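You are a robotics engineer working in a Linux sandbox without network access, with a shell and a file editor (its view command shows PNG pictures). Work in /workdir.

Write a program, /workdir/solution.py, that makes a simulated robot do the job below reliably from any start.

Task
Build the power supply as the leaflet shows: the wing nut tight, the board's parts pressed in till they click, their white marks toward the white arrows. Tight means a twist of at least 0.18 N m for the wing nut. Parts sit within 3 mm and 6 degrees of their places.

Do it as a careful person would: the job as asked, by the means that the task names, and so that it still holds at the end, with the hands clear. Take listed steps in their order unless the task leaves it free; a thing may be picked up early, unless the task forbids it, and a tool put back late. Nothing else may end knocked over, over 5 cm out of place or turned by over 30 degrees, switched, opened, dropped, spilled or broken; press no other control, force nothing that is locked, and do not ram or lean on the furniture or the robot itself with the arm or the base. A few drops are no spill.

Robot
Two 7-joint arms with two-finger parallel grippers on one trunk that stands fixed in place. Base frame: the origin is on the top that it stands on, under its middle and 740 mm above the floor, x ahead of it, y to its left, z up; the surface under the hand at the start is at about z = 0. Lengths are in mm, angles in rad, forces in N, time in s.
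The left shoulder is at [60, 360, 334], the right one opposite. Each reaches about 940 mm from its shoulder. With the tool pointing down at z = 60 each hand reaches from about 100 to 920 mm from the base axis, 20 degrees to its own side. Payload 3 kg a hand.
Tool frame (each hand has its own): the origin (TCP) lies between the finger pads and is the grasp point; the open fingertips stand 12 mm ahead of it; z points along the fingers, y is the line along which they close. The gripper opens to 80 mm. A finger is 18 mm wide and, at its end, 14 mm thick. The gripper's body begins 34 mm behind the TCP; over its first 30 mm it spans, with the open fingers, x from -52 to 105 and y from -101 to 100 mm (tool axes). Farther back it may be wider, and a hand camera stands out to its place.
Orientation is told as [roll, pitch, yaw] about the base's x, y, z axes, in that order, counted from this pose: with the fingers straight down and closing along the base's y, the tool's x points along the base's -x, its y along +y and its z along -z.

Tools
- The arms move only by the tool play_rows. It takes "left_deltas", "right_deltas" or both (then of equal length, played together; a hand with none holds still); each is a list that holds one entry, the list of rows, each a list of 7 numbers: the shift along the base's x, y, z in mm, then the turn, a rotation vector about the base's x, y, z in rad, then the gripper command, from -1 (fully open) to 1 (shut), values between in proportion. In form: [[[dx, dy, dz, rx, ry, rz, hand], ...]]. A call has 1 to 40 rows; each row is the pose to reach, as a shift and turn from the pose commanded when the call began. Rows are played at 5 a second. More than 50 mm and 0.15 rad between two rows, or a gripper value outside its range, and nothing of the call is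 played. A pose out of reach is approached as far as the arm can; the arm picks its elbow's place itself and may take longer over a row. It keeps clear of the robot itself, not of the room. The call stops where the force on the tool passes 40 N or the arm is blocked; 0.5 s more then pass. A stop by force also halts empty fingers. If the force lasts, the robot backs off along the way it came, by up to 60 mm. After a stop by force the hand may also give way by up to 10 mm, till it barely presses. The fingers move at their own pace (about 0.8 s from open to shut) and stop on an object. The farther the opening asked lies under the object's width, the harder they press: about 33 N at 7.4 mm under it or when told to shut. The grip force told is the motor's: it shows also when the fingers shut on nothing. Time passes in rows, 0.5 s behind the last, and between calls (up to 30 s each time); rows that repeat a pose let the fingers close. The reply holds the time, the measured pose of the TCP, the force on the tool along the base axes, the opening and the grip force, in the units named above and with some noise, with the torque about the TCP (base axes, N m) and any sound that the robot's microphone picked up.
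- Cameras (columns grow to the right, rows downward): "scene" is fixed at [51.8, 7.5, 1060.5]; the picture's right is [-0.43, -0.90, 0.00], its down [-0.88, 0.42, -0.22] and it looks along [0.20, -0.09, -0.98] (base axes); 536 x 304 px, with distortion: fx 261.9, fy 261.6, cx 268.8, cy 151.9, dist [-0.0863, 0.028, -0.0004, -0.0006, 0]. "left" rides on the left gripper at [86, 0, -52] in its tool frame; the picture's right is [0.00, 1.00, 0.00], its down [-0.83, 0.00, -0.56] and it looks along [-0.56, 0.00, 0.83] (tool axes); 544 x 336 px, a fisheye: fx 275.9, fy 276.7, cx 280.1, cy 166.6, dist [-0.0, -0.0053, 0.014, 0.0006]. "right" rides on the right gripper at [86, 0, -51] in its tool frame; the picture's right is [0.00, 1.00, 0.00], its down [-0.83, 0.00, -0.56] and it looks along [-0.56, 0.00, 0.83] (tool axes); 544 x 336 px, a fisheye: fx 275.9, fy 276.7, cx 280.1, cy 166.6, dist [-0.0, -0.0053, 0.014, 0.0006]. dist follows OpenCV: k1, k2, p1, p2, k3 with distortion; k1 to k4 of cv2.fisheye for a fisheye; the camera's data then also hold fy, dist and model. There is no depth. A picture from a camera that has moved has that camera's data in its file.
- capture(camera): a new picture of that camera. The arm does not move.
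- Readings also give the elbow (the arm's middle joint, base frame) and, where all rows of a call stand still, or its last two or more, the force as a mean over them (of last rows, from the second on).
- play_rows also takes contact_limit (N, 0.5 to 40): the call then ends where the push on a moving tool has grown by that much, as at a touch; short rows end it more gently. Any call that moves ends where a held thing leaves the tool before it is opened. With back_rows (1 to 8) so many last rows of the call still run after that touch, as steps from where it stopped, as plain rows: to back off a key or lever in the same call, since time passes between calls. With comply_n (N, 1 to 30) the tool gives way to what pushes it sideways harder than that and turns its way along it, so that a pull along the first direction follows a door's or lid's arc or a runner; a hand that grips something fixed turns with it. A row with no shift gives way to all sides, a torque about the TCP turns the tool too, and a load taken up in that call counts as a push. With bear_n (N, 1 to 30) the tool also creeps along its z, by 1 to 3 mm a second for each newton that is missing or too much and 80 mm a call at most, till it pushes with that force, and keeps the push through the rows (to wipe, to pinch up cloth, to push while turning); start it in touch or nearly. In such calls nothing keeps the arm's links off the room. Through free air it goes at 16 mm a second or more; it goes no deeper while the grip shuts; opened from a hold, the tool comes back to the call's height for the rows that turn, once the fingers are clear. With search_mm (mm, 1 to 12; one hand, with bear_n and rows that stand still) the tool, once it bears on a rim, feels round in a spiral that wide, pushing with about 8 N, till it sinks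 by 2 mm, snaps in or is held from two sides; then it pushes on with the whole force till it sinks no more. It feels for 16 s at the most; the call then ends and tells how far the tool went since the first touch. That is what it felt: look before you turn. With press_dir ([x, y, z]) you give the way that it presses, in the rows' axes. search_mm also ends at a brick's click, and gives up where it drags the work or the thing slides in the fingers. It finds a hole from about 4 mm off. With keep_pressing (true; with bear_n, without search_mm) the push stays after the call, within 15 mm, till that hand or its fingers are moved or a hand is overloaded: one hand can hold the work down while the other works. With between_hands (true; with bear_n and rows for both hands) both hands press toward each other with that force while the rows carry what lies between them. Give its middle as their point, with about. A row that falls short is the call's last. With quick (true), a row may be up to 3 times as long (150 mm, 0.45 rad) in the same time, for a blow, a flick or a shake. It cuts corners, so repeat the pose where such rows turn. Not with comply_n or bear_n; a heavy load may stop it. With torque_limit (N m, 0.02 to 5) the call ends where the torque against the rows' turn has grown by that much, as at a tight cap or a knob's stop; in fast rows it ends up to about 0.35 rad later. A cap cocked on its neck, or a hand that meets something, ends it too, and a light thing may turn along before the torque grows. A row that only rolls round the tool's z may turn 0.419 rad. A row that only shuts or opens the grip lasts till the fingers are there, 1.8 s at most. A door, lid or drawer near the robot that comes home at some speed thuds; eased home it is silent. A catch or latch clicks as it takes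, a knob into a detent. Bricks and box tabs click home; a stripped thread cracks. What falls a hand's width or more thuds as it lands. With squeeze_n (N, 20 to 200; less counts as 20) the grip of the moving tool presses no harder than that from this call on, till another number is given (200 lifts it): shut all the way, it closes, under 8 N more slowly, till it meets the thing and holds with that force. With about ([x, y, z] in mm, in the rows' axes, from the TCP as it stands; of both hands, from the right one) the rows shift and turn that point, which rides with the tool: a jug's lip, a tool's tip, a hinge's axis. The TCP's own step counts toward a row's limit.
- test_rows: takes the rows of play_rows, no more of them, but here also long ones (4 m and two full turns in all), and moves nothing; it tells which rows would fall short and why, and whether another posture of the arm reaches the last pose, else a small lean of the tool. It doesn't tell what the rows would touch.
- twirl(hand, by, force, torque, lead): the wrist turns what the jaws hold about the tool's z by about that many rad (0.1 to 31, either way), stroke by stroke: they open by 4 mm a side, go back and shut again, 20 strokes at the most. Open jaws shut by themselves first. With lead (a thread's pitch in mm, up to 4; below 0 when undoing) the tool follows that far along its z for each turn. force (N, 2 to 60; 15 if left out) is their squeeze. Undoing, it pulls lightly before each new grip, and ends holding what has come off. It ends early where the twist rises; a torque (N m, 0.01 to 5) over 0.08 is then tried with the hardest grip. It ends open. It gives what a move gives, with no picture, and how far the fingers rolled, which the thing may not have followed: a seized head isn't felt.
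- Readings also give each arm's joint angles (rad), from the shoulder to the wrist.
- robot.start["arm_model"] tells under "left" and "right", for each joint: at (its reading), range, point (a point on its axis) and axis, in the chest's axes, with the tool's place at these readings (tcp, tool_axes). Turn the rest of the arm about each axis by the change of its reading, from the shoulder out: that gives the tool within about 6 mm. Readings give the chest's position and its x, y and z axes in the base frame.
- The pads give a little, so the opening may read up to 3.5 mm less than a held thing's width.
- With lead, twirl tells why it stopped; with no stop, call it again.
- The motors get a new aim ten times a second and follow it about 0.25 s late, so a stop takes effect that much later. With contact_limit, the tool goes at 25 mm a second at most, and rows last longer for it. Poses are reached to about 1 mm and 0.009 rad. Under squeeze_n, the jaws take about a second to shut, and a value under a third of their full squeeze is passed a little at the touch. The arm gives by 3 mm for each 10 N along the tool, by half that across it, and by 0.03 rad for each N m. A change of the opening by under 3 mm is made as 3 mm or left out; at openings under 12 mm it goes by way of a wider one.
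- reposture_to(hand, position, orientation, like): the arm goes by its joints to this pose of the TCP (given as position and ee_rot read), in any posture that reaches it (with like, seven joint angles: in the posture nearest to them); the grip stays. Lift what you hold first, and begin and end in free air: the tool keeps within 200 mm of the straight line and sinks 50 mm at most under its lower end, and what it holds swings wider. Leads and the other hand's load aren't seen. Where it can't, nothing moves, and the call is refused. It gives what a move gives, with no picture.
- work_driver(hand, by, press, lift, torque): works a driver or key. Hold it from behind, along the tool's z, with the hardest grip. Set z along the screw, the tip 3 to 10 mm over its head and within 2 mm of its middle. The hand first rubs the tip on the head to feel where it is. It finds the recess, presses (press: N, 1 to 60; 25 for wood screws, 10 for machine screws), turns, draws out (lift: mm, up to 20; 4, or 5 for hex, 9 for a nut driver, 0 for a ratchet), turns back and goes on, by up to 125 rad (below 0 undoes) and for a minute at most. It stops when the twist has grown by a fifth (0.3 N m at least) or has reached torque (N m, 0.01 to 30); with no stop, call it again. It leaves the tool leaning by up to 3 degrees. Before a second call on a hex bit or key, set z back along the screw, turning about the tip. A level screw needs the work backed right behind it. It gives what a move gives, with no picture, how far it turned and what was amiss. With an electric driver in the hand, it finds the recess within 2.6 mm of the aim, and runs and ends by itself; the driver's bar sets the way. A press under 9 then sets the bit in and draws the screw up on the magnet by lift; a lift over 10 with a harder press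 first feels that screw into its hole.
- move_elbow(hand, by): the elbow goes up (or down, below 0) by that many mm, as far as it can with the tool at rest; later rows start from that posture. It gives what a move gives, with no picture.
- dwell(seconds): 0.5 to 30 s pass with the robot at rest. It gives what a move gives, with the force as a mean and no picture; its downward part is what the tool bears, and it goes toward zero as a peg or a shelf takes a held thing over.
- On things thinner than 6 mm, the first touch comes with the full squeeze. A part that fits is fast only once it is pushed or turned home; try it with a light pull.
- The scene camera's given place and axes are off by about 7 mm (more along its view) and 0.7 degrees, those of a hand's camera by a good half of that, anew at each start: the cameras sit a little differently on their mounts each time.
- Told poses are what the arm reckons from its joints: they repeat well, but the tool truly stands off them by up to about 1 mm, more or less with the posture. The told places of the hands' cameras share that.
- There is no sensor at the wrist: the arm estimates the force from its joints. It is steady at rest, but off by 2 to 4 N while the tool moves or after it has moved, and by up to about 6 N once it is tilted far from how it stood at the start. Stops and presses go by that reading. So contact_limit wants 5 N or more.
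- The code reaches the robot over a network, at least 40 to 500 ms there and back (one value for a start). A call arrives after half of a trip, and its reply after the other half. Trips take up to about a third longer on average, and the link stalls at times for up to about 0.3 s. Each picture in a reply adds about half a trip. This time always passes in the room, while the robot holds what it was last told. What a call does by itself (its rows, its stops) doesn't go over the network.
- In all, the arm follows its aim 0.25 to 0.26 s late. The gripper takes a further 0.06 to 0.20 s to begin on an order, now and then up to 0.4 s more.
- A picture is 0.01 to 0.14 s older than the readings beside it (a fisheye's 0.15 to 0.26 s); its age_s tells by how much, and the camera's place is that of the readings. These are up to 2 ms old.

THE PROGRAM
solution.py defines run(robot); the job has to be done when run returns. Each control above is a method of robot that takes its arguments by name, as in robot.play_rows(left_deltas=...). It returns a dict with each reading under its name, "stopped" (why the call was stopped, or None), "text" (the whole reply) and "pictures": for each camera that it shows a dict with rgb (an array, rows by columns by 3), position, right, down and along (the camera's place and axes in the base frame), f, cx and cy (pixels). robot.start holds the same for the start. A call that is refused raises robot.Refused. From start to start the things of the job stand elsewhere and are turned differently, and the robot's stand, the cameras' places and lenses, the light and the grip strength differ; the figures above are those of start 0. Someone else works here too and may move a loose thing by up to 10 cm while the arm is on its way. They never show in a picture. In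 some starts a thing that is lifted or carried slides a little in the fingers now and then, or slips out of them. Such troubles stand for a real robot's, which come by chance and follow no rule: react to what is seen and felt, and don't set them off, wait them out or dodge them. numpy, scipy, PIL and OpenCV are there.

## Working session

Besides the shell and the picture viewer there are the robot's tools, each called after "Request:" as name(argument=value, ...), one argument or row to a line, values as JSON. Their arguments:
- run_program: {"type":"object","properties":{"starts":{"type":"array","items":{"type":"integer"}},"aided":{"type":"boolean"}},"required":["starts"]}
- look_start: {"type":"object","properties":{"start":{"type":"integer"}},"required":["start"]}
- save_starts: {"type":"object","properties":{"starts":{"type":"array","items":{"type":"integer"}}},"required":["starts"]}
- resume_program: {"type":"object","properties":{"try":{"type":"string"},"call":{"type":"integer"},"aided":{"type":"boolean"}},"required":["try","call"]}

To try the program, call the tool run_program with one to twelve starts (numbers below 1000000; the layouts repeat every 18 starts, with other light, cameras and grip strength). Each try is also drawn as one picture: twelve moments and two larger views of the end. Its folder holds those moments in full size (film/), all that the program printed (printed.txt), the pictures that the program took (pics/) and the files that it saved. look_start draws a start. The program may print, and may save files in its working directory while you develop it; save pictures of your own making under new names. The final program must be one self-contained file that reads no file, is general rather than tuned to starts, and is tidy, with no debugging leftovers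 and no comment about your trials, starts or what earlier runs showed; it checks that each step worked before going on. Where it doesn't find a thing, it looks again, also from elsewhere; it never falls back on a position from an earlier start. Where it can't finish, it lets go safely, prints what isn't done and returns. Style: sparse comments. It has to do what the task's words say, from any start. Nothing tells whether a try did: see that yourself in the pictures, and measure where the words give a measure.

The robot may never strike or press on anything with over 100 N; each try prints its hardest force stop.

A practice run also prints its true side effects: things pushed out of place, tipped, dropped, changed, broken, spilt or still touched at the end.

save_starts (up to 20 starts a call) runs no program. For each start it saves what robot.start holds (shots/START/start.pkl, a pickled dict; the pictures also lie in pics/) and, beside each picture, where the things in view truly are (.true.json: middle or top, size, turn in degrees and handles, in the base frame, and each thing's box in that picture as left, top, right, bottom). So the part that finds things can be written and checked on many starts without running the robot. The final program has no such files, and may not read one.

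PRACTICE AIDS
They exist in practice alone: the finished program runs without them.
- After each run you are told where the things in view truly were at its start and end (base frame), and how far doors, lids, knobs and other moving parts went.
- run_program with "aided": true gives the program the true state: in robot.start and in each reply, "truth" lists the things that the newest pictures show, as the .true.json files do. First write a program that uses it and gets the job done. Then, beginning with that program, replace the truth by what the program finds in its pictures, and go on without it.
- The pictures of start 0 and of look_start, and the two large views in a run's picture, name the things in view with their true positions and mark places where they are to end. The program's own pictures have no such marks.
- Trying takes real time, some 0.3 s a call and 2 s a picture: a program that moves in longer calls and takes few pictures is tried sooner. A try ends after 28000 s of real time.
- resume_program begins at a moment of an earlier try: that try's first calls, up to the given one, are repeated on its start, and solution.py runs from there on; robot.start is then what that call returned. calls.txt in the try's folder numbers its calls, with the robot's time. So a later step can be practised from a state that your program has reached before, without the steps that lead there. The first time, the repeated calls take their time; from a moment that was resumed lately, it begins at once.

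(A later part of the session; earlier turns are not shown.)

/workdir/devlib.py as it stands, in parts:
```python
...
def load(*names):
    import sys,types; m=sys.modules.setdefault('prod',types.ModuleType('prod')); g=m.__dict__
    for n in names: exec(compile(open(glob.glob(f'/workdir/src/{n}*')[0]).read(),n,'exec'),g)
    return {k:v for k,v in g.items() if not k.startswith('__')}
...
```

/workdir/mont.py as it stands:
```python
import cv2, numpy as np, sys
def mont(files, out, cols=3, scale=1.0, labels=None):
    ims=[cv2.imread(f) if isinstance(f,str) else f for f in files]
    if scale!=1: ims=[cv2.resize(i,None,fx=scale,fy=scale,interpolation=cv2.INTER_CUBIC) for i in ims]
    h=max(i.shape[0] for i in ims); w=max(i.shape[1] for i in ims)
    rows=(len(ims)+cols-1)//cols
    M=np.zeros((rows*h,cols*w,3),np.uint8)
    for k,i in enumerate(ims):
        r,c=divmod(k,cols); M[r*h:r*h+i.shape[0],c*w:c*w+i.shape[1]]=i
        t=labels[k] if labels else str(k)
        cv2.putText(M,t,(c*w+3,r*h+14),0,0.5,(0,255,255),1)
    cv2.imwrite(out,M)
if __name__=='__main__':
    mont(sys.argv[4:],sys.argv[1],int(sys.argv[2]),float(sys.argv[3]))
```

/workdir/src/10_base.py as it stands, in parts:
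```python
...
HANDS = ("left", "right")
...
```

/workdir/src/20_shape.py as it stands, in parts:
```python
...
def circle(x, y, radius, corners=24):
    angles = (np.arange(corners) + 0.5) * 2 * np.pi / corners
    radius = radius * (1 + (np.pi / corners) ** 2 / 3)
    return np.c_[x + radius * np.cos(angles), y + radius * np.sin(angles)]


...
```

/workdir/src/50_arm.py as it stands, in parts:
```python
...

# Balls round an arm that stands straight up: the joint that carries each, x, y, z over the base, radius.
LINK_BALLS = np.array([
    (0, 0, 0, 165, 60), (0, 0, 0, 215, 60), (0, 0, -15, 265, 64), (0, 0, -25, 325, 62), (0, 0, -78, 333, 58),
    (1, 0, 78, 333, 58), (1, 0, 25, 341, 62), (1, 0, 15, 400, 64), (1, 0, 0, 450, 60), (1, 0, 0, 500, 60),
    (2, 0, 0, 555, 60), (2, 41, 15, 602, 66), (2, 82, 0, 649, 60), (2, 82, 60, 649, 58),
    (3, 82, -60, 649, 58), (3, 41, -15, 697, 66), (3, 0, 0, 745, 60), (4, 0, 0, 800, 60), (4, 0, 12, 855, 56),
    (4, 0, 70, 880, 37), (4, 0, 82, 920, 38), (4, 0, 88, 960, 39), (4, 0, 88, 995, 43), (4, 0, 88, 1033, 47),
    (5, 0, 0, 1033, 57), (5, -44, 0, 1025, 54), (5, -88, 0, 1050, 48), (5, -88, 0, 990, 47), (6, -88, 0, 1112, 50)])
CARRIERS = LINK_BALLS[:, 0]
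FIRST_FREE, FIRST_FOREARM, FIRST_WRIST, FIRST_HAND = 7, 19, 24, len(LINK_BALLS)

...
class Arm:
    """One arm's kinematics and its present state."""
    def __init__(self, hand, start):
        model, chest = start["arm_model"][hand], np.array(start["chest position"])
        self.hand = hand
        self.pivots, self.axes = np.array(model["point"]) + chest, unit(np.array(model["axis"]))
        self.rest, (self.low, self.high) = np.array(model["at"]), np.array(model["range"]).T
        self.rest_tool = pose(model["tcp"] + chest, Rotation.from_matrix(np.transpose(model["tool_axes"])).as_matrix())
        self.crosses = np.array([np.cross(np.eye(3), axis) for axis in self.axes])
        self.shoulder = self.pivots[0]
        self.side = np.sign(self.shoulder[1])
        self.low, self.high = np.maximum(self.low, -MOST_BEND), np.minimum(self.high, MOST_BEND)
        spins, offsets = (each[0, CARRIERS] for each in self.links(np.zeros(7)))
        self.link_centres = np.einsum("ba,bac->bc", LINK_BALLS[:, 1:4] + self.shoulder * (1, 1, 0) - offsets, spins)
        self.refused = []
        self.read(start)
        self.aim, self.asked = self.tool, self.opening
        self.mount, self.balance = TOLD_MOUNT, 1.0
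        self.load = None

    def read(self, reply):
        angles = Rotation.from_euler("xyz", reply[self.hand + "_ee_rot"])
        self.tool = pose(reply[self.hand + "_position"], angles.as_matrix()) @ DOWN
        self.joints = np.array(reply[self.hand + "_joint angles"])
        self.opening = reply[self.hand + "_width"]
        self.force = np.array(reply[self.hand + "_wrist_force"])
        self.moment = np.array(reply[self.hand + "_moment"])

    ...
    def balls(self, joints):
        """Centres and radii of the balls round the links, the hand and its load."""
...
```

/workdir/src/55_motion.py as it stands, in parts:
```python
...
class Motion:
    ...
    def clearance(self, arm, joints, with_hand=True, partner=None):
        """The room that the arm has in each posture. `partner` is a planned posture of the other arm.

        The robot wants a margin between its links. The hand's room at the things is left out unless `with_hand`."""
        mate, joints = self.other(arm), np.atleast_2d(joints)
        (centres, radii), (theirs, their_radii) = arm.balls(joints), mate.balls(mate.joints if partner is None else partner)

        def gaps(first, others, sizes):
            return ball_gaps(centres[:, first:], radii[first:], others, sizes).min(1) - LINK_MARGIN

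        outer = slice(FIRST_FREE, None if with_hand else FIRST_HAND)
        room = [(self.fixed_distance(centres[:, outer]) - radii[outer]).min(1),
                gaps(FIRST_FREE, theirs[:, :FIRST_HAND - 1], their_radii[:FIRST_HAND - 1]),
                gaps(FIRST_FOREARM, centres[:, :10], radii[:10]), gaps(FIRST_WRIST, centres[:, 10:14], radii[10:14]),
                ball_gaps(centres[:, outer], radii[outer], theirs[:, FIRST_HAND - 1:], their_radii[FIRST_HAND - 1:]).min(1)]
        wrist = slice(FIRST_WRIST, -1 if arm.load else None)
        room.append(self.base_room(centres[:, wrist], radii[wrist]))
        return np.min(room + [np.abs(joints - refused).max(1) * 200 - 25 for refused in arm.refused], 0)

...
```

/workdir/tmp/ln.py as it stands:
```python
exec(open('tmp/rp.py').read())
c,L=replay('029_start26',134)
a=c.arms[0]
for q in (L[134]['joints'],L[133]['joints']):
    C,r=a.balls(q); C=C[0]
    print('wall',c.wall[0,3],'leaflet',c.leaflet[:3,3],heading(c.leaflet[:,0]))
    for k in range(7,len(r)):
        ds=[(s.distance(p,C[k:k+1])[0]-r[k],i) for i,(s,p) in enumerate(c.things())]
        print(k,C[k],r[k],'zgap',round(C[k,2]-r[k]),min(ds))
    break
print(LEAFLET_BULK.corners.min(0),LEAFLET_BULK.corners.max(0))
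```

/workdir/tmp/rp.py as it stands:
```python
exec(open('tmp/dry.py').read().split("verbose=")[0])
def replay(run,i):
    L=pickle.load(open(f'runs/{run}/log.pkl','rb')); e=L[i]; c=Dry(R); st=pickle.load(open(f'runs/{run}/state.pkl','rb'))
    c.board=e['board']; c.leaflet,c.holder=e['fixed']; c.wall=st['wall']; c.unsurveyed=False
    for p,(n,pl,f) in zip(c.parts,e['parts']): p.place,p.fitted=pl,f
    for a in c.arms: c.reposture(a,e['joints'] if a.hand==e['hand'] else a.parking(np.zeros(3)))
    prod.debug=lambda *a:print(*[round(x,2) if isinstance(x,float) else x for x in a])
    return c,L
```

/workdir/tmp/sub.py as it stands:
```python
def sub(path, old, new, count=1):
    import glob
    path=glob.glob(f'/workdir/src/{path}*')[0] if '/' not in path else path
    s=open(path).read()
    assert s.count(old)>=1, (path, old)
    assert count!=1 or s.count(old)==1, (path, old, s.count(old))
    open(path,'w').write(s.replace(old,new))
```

View /workdir/runs/029_start26/film.png

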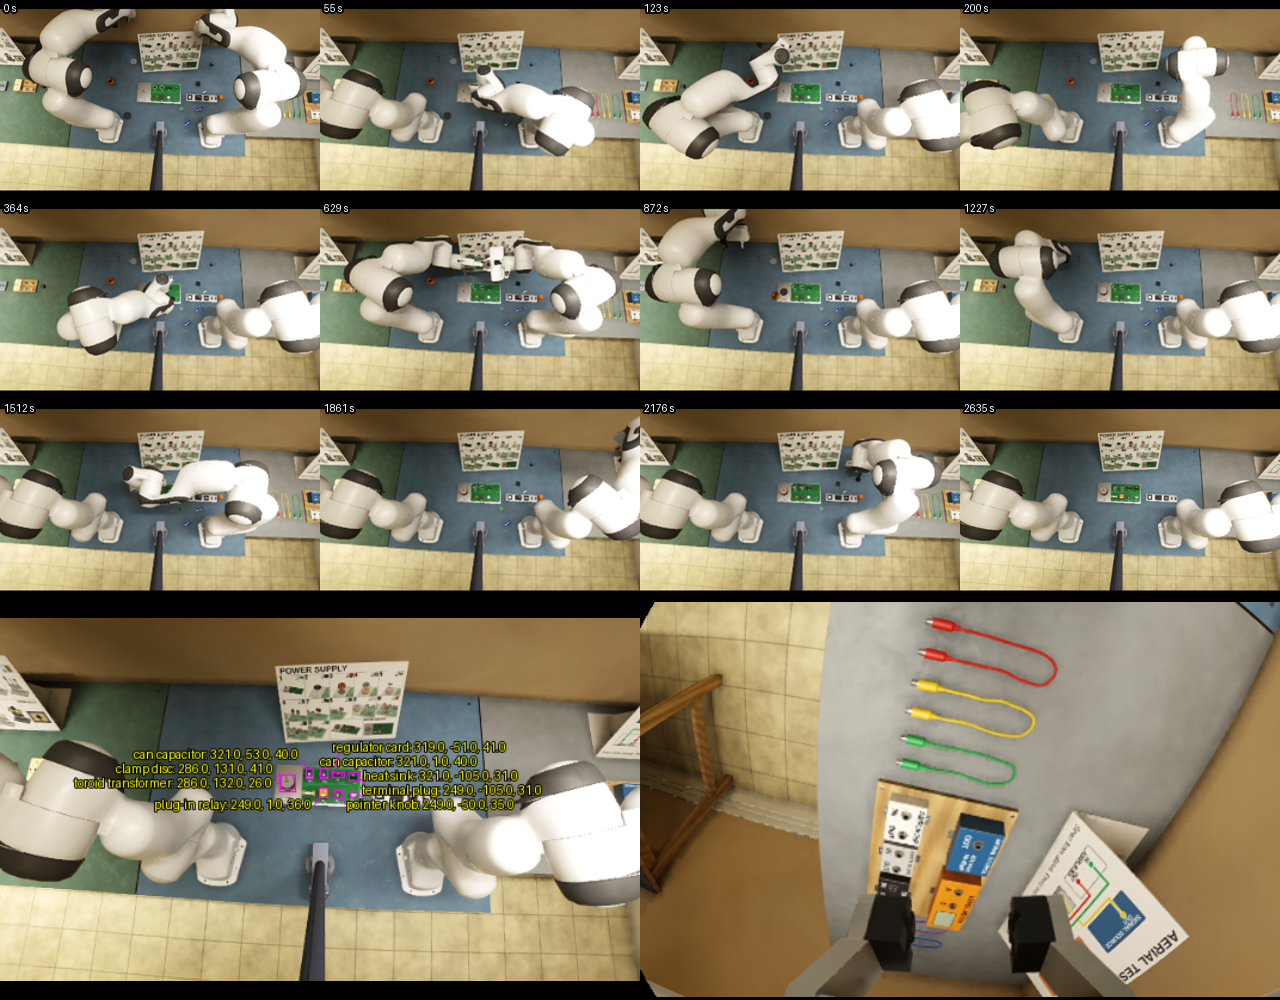

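```bash
cd /workdir && cat > tmp/ov.py <<'E'
exec(open('devlib.py').read())
import sys,glob
ims=[]
for s in (8,3):
    st=pickle.load(open(f'shots/{s}/start.pkl','rb'))
    p=st['pictures']['scene']; im=cv2.resize(p['rgb'][...,::-1].copy(),None,fx=2.4,fy=2.4,interpolation=cv2.INTER_CUBIC)
    Rm=np.array([p['right'],p['down'],p['along']])
    K=np.array([[p['f'],0,p['cx']],[0,p.get('fy',p['f']),p['cy']],[0,0,1]])
    for h in HANDS:
        a=Arm(h,st); C,r=a.balls(a.joints); C=C[0]
        X=(C-p['position'])@Rm.T
        uv=cv2.projectPoints(X,np.zeros(3),np.zeros(3),K,np.array(p['dist'],float))[0][:,0]*2.4
        for k in range(14,29):
            cv2.circle(im,tuple(int(v) for v in uv[k]),int(r[k]/X[k,2]*p['f']*2.4),(0,0,255) if 19<=k<24 else (255,0,0),1,cv2.LINE_AA)
    ims.append(im)
cv2.imwrite('tmp/a.png',np.vstack(ims))
E
python tmp/ov.py
```

```text
(no output)
```

View /workdir/tmp/a.png

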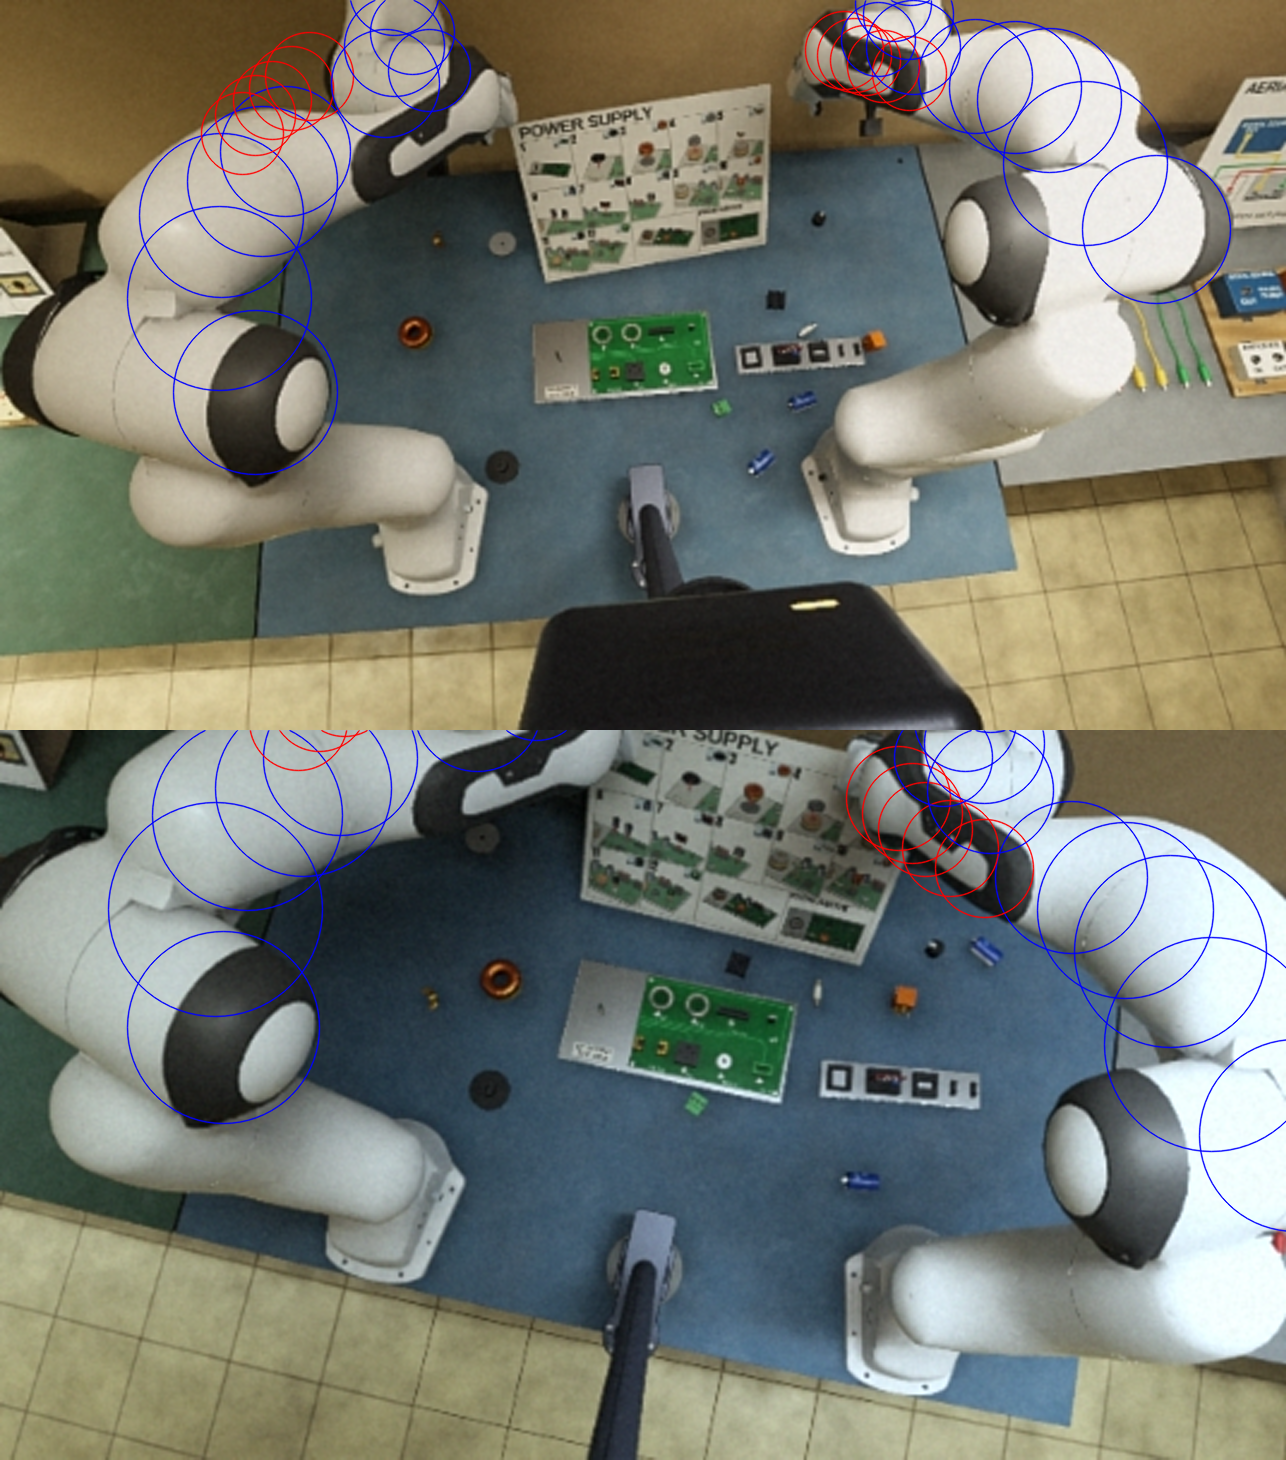

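```bash
cd /workdir && python - <<'E'
exec(open('tmp/sub.py').read())
sub('50','''        self.link_centres = np.einsum("ba,bac->bc", LINK_BALLS[:, 1:4] + self.shoulder * (1, 1, 0) - offsets, spins)''','''        upright = LINK_BALLS[:, 1:4] * (1, -self.side, 1) + self.shoulder * (1, 1, 0)
        self.link_centres = np.einsum("ba,bac->bc", upright - offsets, spins)''')
sub('50','''# Balls round an arm that stands straight up: the joint that carries each, x, y, z over the base, radius.''','''# Balls round the right arm standing straight up: the joint that carries each, x, y, z, radius. The left mirrors it.''')
E
sed -i 's/range(14,29)/range(0,29)/' tmp/ov.py; python tmp/ov.py; python tmp/ln.py | sed -n 13,21p
```

```text
18 [403.42 176.52 353.23] 56.0 zgap 297 (128.68746788218021, 1)
19 [426.38 133.28 313.33] 37.0 zgap 276 (113.38511099654335, 1)
20 [446.64 138.2  277.15] 38.0 zgap 239 (77.64992492289934, 1)
21 [465.68 148.63 243.02] 39.0 zgap 204 (43.410920899505854, 1)
22 [481.27 162.57 214.95] 43.0 zgap 172 (11.63595167300575, 1)
23 [498.2  177.7  184.48] 47.0 zgap 137 (-22.519729201479887, 1)
24 [480.79 258.48 214.74] 57.0 zgap 158 (42.47418698385445, 1)
25 [524.41 265.62 221.57] 54.0 zgap 168 (48.01800549777511, 1)
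26 [565.03 283.67 197.39] 48.0 zgap 149 (67.30751649053889, 2)
```

View /workdir/tmp/a.png

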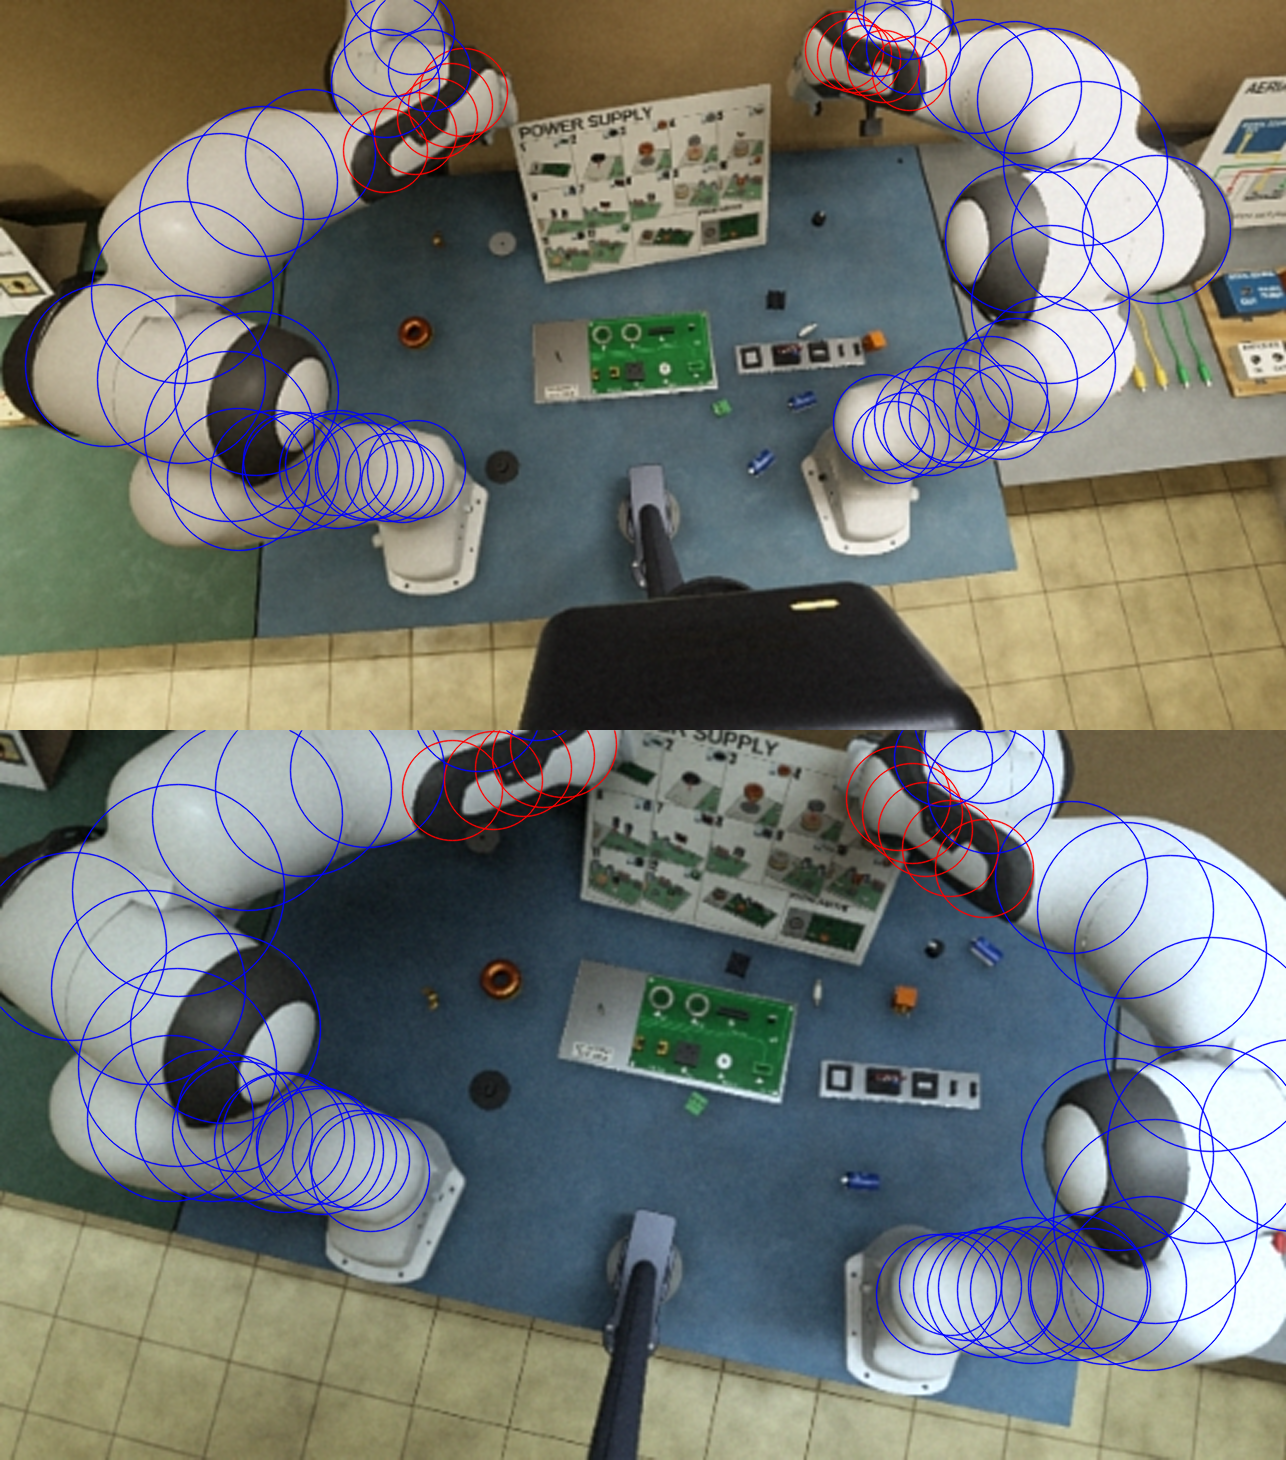

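```bash
cd /workdir && cat > tmp/ov.py <<'E'
exec(open('devlib.py').read())
import sys,glob
ims=[]
for s in (8,1,5,12):
    st=pickle.load(open(f'shots/{s}/start.pkl','rb')); S=1.6
    p=st['pictures']['scene']; im=cv2.resize(p['rgb'][...,::-1].copy(),None,fx=S,fy=S,interpolation=cv2.INTER_CUBIC)
    Rm=np.array([p['right'],p['down'],p['along']])
    K=np.array([[p['f'],0,p['cx']],[0,p.get('fy',p['f']),p['cy']],[0,0,1]])
    for h in HANDS:
        a=Arm(h,st); C,r=a.balls(a.joints); C=C[0]; print(s,h,a.joints)
        X=(C-p['position'])@Rm.T
        uv=cv2.projectPoints(X,np.zeros(3),np.zeros(3),K,np.array(p['dist'],float))[0][:,0]*S
        for k in (4,5,9,10,11,12,13):
            cv2.circle(im,tuple(int(v) for v in uv[k]),int(r[k]/X[k,2]*p['f']*S),(0,0,255) if k<6 else (255,0,0),1,cv2.LINE_AA)
            cv2.putText(im,str(k),tuple(int(v) for v in uv[k]),0,.4,(0,0,0))
    ims.append(im)
cv2.imwrite('tmp/a.png',np.vstack([np.hstack(ims[:2]),np.hstack(ims[2:])]))
E
python tmp/ov.py
```

```text
8 left [ 0.14 -0.2   0.11  2.31  0.02  1.03  0.23]
8 right [-0.01  0.    0.01  2.24  0.    0.9  -0.  ]
1 left [ 0.03 -0.13  0.03  2.34  0.01  0.93  0.06]
1 right [ 0.21 -0.13  0.08  2.32  0.01  0.95  0.28]
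5 left [0.36 0.03 0.08 2.15 0.   0.96 0.44]
5 right [-0.07 -0.01  0.01  2.3  -0.    0.84 -0.06]
12 left [ 0.07 -0.29  0.05  2.48  0.02  0.95  0.11]
12 right [ 0.25  0.15  0.09  1.89 -0.02  1.1   0.35]
```

View /workdir/tmp/a.png

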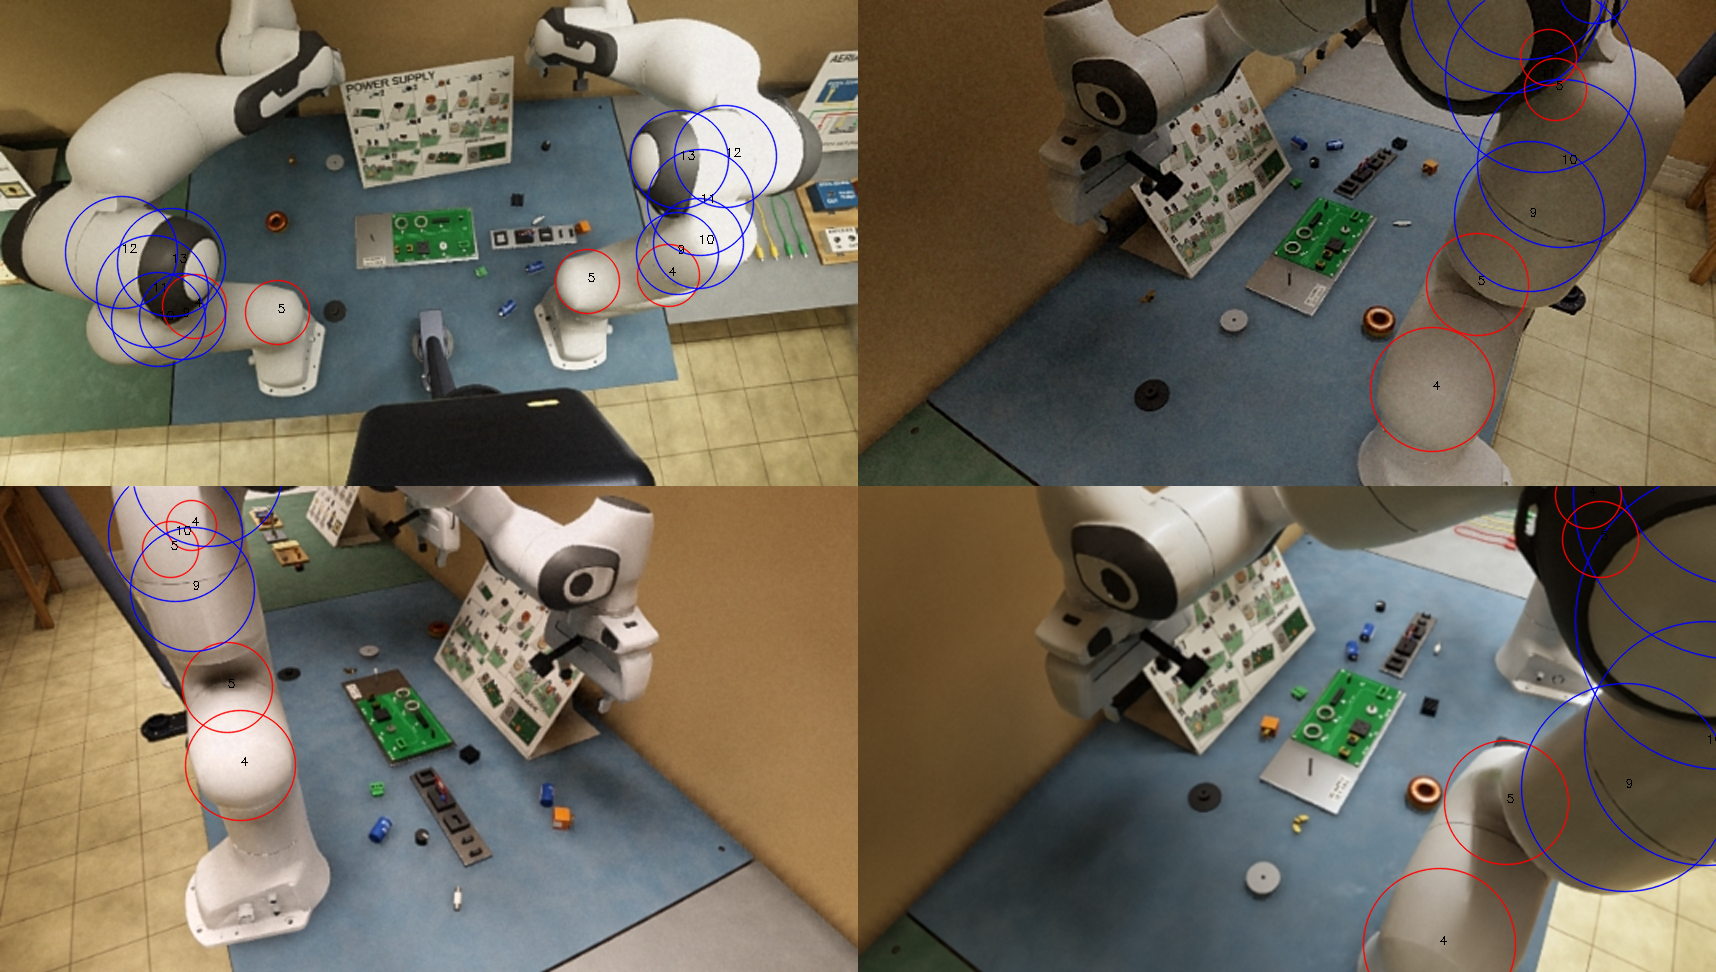

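```bash
cd /workdir && python - <<'E'
exec(open('tmp/sub.py').read())
sub('50','''    (2, 0, 0, 555, 60), (2, 41, 15, 602, 66), (2, 82, 0, 649, 60), (2, 82, 60, 649, 58),
    (3, 82, -60, 649, 58), (3, 41, -15, 697, 66), (3, 0, 0, 745, 60), (4, 0, 0, 800, 60), (4, 0, 12, 855, 56),
''','''    (2, 0, 0, 555, 60), (2, -3, 0, 600, 57), (2, 41, 15, 602, 66), (2, 82, 0, 649, 60), (2, 82, 60, 649, 58),
    (3, 82, -60, 649, 58), (3, 41, -15, 697, 66), (3, -3, 0, 698, 57), (3, 0, 0, 745, 60),
    (4, 0, 0, 800, 60), (4, 0, 12, 855, 56),
''')
sub('50','= 7, 19, 24, len','= 7, 21, 26, len')
sub('55','centres[:, 10:14], radii[10:14]','centres[:, 10:15], radii[10:15]')
E
cat src/36_locate.py src/27_parts.py
```

```text
def set_down(shape, spot, spin):
    """The pose of a shape that rests on the bench at that spot, turned by `spin`."""
    return shift(spot[0], spot[1], -carry(spin, shape.corners)[:, 2].min()) @ spin


def underside(shape, place):
    return carry(place, shape.corners)[:, 2].min()


def refine(views, shape, place, spread, reaches=(5, 3, 2), background="mat", axes=np.eye(4)):
    """Fits the shape's edges, moving it along and turning it about the given axes.

    Blur makes things look a little larger or smaller, so their size is fitted too. The views of the first one's hand
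    are trusted; those of the other hand may be a little offset."""
    pivot = pose(place[:3, 3], axes[:3, :3])
    within = inverse(pivot) @ place
    mixed = any(view.hand != views[0].hand for view in views)

    def seen(numbers, view):
        offset = shift(*numbers[7:]) if view.hand != views[0].hand else np.eye(4)
        result = inverse(view.camera) @ offset @ pivot @ twist(numbers) @ within
        return shift(*result[:3, 3] * numbers[6]) @ result

    spread = (*spread, 0.8 / np.linalg.norm(np.ptp(shape.corners, axis=0))) + (0.7,) * 3 * mixed
    numbers, share = fit_edges(views, shape, seen, spread, reaches, background)
    return pivot @ twist(numbers) @ within, share


def best_places(views, kind, places, shifts, count, samples):
    """The most likely poses by colour, no two of them with the same outline: (score, pose)."""
    scores = sum(colour_scores(view, kind.shape, places, shifts, samples) for view in views) / len(views)
    found, same = [], np.array([*kind.alike, *kind.guises])[:, :3, :3]
    for k in np.argsort(-scores.max(1)):
        place = shift(*shifts[scores[k].argmax()]) @ places[k]
        if all(np.sum(place[:3, :3] @ same * other[:3, :3], (1, 2)).max() < 2.8 for _, other in found):
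            found.append((scores[k].max(), place))
        if len(found) == count:
            break
    return found


def best_guise(views, shape, place, guises, margin=0):
    """The pose, turned in itself so that the marks fit. The first guise is favoured by the margin."""
    places = [place @ guise for guise in guises]
    misfits = sum(pattern_misfits(view, shape, places) for view in views)
    misfits[0] -= margin
    return places[misfits.argmin()]


def read_marks(views, kind, place, margin=0):
    if len(kind.guises) > 1:
        place = best_guise(views, kind.shape, place, kind.guises, margin)
    if kind.spins is FINE:
        fitted = refine(views, kind.shape, place, (0.4, 0.4, 0.5, 0.005, 0.005, 0.15), (4, 3, 2), "other", place)[0]
        place = place @ turn("z", heading((inverse(place) @ fitted)[:, 0]))
    return place


def read_held_spin(view, kind, place):
    """The pose of a round part that is held from above, turned about its axis as its mark shows."""
    place = best_guise([view], kind.shape, place, [turn("z", spin) for spin in kind.spins])
    return refine([view], kind.shape, place, (0.3, 0.2, 1, 0.01, 0.02, 0.2), (5, 3, 2), "other", view.tool)[0]


def evidence(views, kind, place):
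    """The colour score of a part for each mm^2 of its outline: about 2 where it is, below 0 on the bare mat."""
    scores = [colour_scores(view, kind.shape, [place], samples=1500)[0, 0] for view in views]
    return np.mean(scores) / np.prod(np.sort(np.ptp(kind.shape.corners, axis=0)) ** (0.5, 0.5, 1))


ANY_TURN = [pose(axes=axes) for axes in Rotation.random(700, random_state=0).as_matrix()]


def settle(views, kind, place, flat, background):
    """Fits a part that lies flat, or leans anyhow."""
    axis = place[:3, 1 if kind is KINDS["fuse"] else 2]
    rolls = abs(axis[2]) < 0.5 and not kind.pinches[0].yaws
    spread = (2, 2, 0.5, 0.15 if rolls else 0.005, 0.005, 0.15) if flat else (2, 2, 2, 0.2, 0.2, 0.2)
    for reaches in ((7, 5, 3), (4, 3, 2)):
        place = read_marks(views, kind, place)
        place = set_down(kind.shape, place[:2, 3], pose(axes=place[:3, :3])) if flat else place
        place, share = refine(views, kind.shape, place, spread, reaches, background, turn("z", heading(axis)))
    return place, share


def locate(views, kind, spot, reach, raised=False):
    """The pose of a part that lies or leans near the spot, and the share of its edges found. It may be `raised` off the mat."""
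    steps = np.linspace(-reach, reach, 11 + int(reach / 3))
    shifts, found = grid(steps, steps, np.arange(0, 56, 3.7) if raised else [0]), []
    for poses, count, flat, merit in ((resting_poses(kind, spot, kind.rests[:1]), 2, not raised, 1.0),
                                      (resting_poses(kind, spot, kind.rests[1:]), 2, not raised, 0.9),
                                      ([set_down(kind.shape, spot, spin) for spin in ANY_TURN], 5, False, 0.85)):
        for _, place in best_places(views, kind, poses, shifts, count, 250) if poses else []:
            place, share = settle(views, kind, place, flat, "other" if raised else "mat")
            found.append(((merit if flat else 0.85) * share * max(evidence(views, kind, place) + 1, 0.01) ** 0.5, share, place))
        if max(found, key=lambda fit: fit[0])[1] > 0.8 and not raised:
            break
    debug("locate", [(round(m, 2), round(s, 2), round(lean(p))) for m, s, p in found])
    _, share, place = max(found, key=lambda fit: fit[0])
    return place, share


def displacement(first, second):
    """How far a part has slid and swung, in mm at about its rim."""
    return np.linalg.norm(first[:3, 3] - second[:3, 3]) + np.degrees(np.arccos(min(first[:3, 2] @ second[:3, 2], 1))) / 3


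def relocate_held(views, kind, place):
    """The pose of a part that may have slid or swung between the first view's pads, and the share of its edges found."""
    own = views[0]
    sight, closing = unit(place[:3, 3] - own.camera[:3, 3]), own.tool[:3, 1]
    shifts = np.outer(np.arange(-20, 20.1, 1.0), unit(np.cross(sight, closing)))
    places = [shift(*place[:3, 3] + sight * depth) @ twist(np.r_[0, 0, 0, closing * swing]) @ pose(axes=place[:3, :3])
              for depth in np.arange(-16, 16.1, 4 / len(views)) for swing in np.radians(np.arange(-72, 73, 8))]
    scores = sum(colour_scores(view, kind.shape, places, shifts, 700)
                 / np.array([np.sum((each[:3, 3] - view.camera[:3, 3]) ** 2) for each in places])[:, None]
                 * np.sum((place[:3, 3] - view.camera[:3, 3]) ** 2) for view in views)
    starts = [shift(*shifts[scores[k].argmax()]) @ places[k] for k in np.argsort(-scores.max(1))[:6]]
    fits = [refine(views, kind.shape, start, (3, 0.3, 3, 0.01, 0.12, 0.005), (6, 4, 3, 2), "other", own.tool)
            for start in starts + [place]]
    return max(fits, key=lambda fit: fit[1] - 0.004 * displacement(fit[0], place))


# Each part's frame lies in its middle, with z up as it is fitted and its white mark toward -x.

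def with_bore(shape, diameter, low, high, paint="hole"):
    return shape.mark(circle(0, 0, diameter / 2, 12), low, paint).mark(circle(0, 0, diameter / 2, 12), high, paint)


def seat_shape():
    return with_bore(Shape().rod(0, 0, 57.9, -8, -4.4, "black").rod(0, 0, 20.6, -4.4, 7.8, "black"), 6.5, -8, 7.8)


def toroid_shape():
    shape = Shape().rod(0, 0, 58.8, -6.2, 6.2, "yellow")
    for half in (np.eye(4), turn("x", 180)):
        shape.rod(0, 0, 58.4, 6.2, 10.8, "copper", half, 0.97).rod(0, 0, 56.6, 10.8, 13.8, "copper", half, 0.875)
        shape.mark(circle(0, 0, 12.3), 13.8, "other", half)
    return shape


def disc_shape():
    return with_bore(Shape().rod(0, 0, 49.8, -1, 7.5, "grey").rod(0, 0, 19.7, -7.5, -1, "grey"), 6.4, -7.5, 7.5)


def nut_shape():
    shape = with_bore(Shape(3).rod(0, 0, 13.6, -8.4, 0.6, "brass"), 6.7, -8.4, 0.6, "other")
    wing = np.array([(5.8, -8.1), (11, -6.2), (17, 0.5), (16.8, 6.9), (12.2, 8.5), (5.8, 0.9)])
    return shape.prism(wing, -1.45, 1.45, "brass", SIDE).prism(wing * (-1, 1), -1.45, 1.45, "brass", SIDE)


def capacitor_shape():
    shape = Shape().rod(0, 0, 24.4, -23.2, 18.2, "blue").prism([(-11.4, 5), (-12.5, 0), (-11.4, -5)], -22, 16.2, "white")
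    shape.mark(circle(0, 0, 11.4), 18.2, "black").mark(rectangle(-8.9, 0, 5.1, 9.1), 18.4, "white")
    return shape.box(0, 5.15, 4, 0.5, 18.2, 23.4, "steel").box(0, -5.15, 4, 0.5, 18.2, 23.4, "steel")


def card_shape():
    shape = Shape().box(0, 0, 1.7, 43.8, -13.4, 21, "red").box(0, 0, 1.7, 35.7, -20.6, -13.4, "brass")
    shape.mark(rectangle(0, 16.5, 14, 8), -0.95, "white", SIDE)
    return shape.box(-3, -12.6, 4.4, 8.5, -8.5, 0.5, "blue").box(-2.1, 7.5, 2.6, 18.7, -6.5, 0.5, "black")


def sink_shape():
    shape = Shape().box(0, 0, 9.1, 29.8, -15, 15, "black")
    for y in np.linspace(-14.2, 14.2, 7):
        shape.box(0, y, 20.8, 1.6, -15, 15, "black")
    return shape.mark(rectangle(0, 0, 5.1, 10.8), -15, "hole").mark(rectangle(0, 0, 5.1, 10.8), 15, "hole")


def fuse_shape():
    shape = Shape().rod(0, 0, 9.7, -9.6, 9.6, "white", FRONT)
    return shape.rod(0, 0, 10.2, 9.6, 19.1, "steel", FRONT).rod(0, 0, 10.2, -19.1, -9.6, "steel", FRONT)


def relay_shape():
    shape = Shape().box(0, 0, 27.5, 27.5, -7.8, 17.9, "orange")
    shape.mark(rectangle(0, 13.5, 14.2, 8), -13.9, "white", SIDE).mark(rectangle(-10.6, 0, 6.3, 14.2), 18, "white")
    for blade in ((8.6, 0, 1, 6.1), (-8.1, 0, 6.1, 1), (0, 8.6, 6.1, 1), (0, -8.6, 6.1, 1)):
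        shape.box(*blade, -17.9, -7.8, "brass")
    return shape


def knob_shape():
    shape = Shape().rod(0, 0, 23.7, -9.6, 8, "black").rod(0, 0, 23.7, 8, 9.7, "black", taper=0.9)
    shape.mark(circle(0, 0, 3.4, 12), -9.6, "hole")
    return shape.box(-6.65, 0, 11.6, 3, 9.4, 9.95, "white").box(-11.8, 0, 1.2, 3, -6.1, 9.7, "white")


def plug_shape():
    shape = Shape().box(0, 0, 14.6, 23.5, -3.3, 12.9, "green").box(-5.9, 0, 3.3, 10, 10.9, 13.2, "white")
    shape.prism([(3.9, -10.3), (3.9, 10.3), (-1.3, 10.3), (-3.9, 7.7), (-3.9, -7.7), (-1.3, -10.3)], -12.9, -3.3, "green")
    for y in (-7.6, 0, 7.6):
        shape.mark(rectangle(y, 4.3, 4.2, 5.8), 7.4, "black", SIDE).mark(circle(1.3, y, 2.5, 12), 13, "steel")
    return shape


@dataclass(eq=False)
class Pinch:
    """Opposite faces to close on. `yaws` turn the closing line about the z of `frame`; a cylinder has none."""
    yaws: tuple
    width: float
    breadth: float
    low: float
    high: float
    frame: np.ndarray = field(default_factory=pose)


def by_ends(length, breadth, height, middle=0.0):
    return Pinch(ACROSS_Y, length, breadth, -height, height, shift(z=middle) @ ON_EDGE)


@dataclass(eq=False)
class Kind:
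    shape: Shape
    bulk: Shape
    rests: list             # ways to lie on the bench, the usual one first
    pinches: list
    seated: float           # height of its middle when it is home
    travel: float           # from its first touch to home
    spins: tuple = (0,)     # turns about z that change only its marks
    ends: tuple = (np.eye(4),)      # the same, end for end
    alike: tuple = (np.eye(4),)     # turns that change nothing that shows
    round: bool = False
    most_lean: float = 0    # of the hand that fits it
    mark_seen: float = -2   # a held part's mark shows if the cosine of its angle from the hand's camera is over this

    @cached_property
    def guises(self):
        return [end @ turn("z", spin) for end in self.ends for spin in self.spins]


ALL_ROUND, FINE, SQUARE = (), tuple(range(0, 360, 10)), (0, 90, 180, 270)
ACROSS_X, ACROSS_Y = (90, 270), (0, 180)
UPRIGHT, INVERTED, ON_BACK, ON_FACE, ON_EDGE = np.eye(4), turn("x", 180), turn("y", -90), turn("y", 90), turn("x", 90)
HALF_TURNS = (np.eye(4), turn("z", 180))
KINDS = {
    "seat": Kind(seat_shape(), Shape().rod(0, 0, 57.5, -8, -4.4).rod(0, 0, 20.4, -4.4, 7.8), [UPRIGHT, INVERTED @ turn("y", 28)],
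                 [Pinch(ALL_ROUND, 20.4, 0, -4, 7.8), Pinch(ALL_ROUND, 57.5, 0, -8, -4.4)], 15.5, 51.5, round=True),
    "toroid": Kind(toroid_shape(), Shape().rod(0, 0, 58, -14, 14), [UPRIGHT, ON_FACE],
                   [Pinch(ALL_ROUND, 58, 0, -7, 7)], 25.6, 47.4, alike=(UPRIGHT, INVERTED), round=True),
    "disc": Kind(disc_shape(), Shape().rod(0, 0, 50, -1.5, 7.5).rod(0, 0, 19.7, -7.5, -1.5), [UPRIGHT, INVERTED],
                 [Pinch(ALL_ROUND, 50, 0, -1.5, 7.5)], 41.5, 25, round=True),
    "nut": Kind(nut_shape(), nut_shape(), [ON_FACE, UPRIGHT, INVERTED, *(ON_FACE @ turn("z", roll) for roll in (-11, 11))],
                [Pinch(ACROSS_X, 13.4, 0, -8.4, 0.6), Pinch((0, 180, 11, 191, -11, 169), 34.2, 0, 0.5, 7), by_ends(12, 4, 5, -2.4)],
                57.4, 10, alike=HALF_TURNS, round=True),
    "capacitor": Kind(capacitor_shape(), Shape().rod(0, 0, 24, -23.2, 18.4).box(0, 0, 4, 11, 18.4, 23.5), [ON_FACE, UPRIGHT],
                      [Pinch(ALL_ROUND, 24, 0, -23, 18), by_ends(46.6, 3, 5)], 40, 9.6, spins=FINE,
                      ends=(UPRIGHT, shift(z=-4.8) @ INVERTED), mark_seen=0.2),
    "card": Kind(card_shape(), Shape().box(0, 0, 1.7, 44, -21, 21).box(-3, 0, 4.5, 34, -9, 7), [UPRIGHT, ON_FACE, ON_BACK],
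                 [Pinch(ACROSS_X, 1.7, 20, 8, 21), Pinch(ACROSS_Y, 44, 0.8, -13, 21)], 41.1, 7.2, spins=(0, 180), most_lean=20),
    "sink": Kind(sink_shape(), Shape().box(0, 0, 21, 30, -15, 15), [ON_FACE, UPRIGHT, ON_EDGE],
                 [Pinch(ACROSS_X, 21, 15, -15, 15), Pinch(ACROSS_Y, 30, 10, -15, 15), by_ends(30, 10, 14)], 31, 19.7,
                 alike=HALF_TURNS + (INVERTED, turn("y", 180))),
    "fuse": Kind(fuse_shape(), Shape().rod(0, 0, 10, -19, 19, "other", FRONT), [UPRIGHT],
                 [Pinch(ACROSS_X, 10, 9.5, 0, 0), Pinch(ACROSS_Y, 38.2, 3, -3, 3)], 29.6, 6, alike=HALF_TURNS),
    "relay": Kind(relay_shape(), Shape().box(0, 0, 27.5, 27.5, -8, 18).box(0, 0, 22, 18, -18, -8), [ON_FACE, UPRIGHT, INVERTED],
                  [Pinch(SQUARE, 27.5, 13, -7.8, 17.9), by_ends(35.8, 8, 8)], 35.5, 10.1, spins=SQUARE),
    "knob": Kind(knob_shape(), Shape().rod(0, 0, 23.5, -9.6, 9.8), [UPRIGHT, ON_FACE, INVERTED],
                 [Pinch(ALL_ROUND, 23.5, 0, -9.6, 9.3), by_ends(19.2, 8, 8)], 35.3, 13.2, spins=FINE,
                 ends=(UPRIGHT, INVERTED), mark_seen=-0.3),
    "plug": Kind(plug_shape(), Shape().box(0, 0, 14.6, 23.5, -3.3, 13.2).box(0, 0, 7.8, 20.6, -13, -3.3),
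                 [ON_FACE, ON_EDGE, INVERTED],
                 [Pinch(ACROSS_X, 14.6, 11, -3.3, 12.9), Pinch(ACROSS_Y, 23.5, 7, -3.3, 12.9),
                  Pinch(ACROSS_Y, 20.6, 2.5, -12.9, -3.3), by_ends(26, 3.5, 10)], 31, 8.7, spins=(0, 180)),
}
STEPS = [("seat", "stud"), ("toroid", "stud"), ("disc", "stud"), ("nut", "stud"), ("capacitor", "C1"), ("capacitor", "C2"),
         ("card", "card"), ("sink", "sink"), ("fuse", "fuse"), ("relay", "relay"), ("knob", "knob"), ("plug", "plug")]
```

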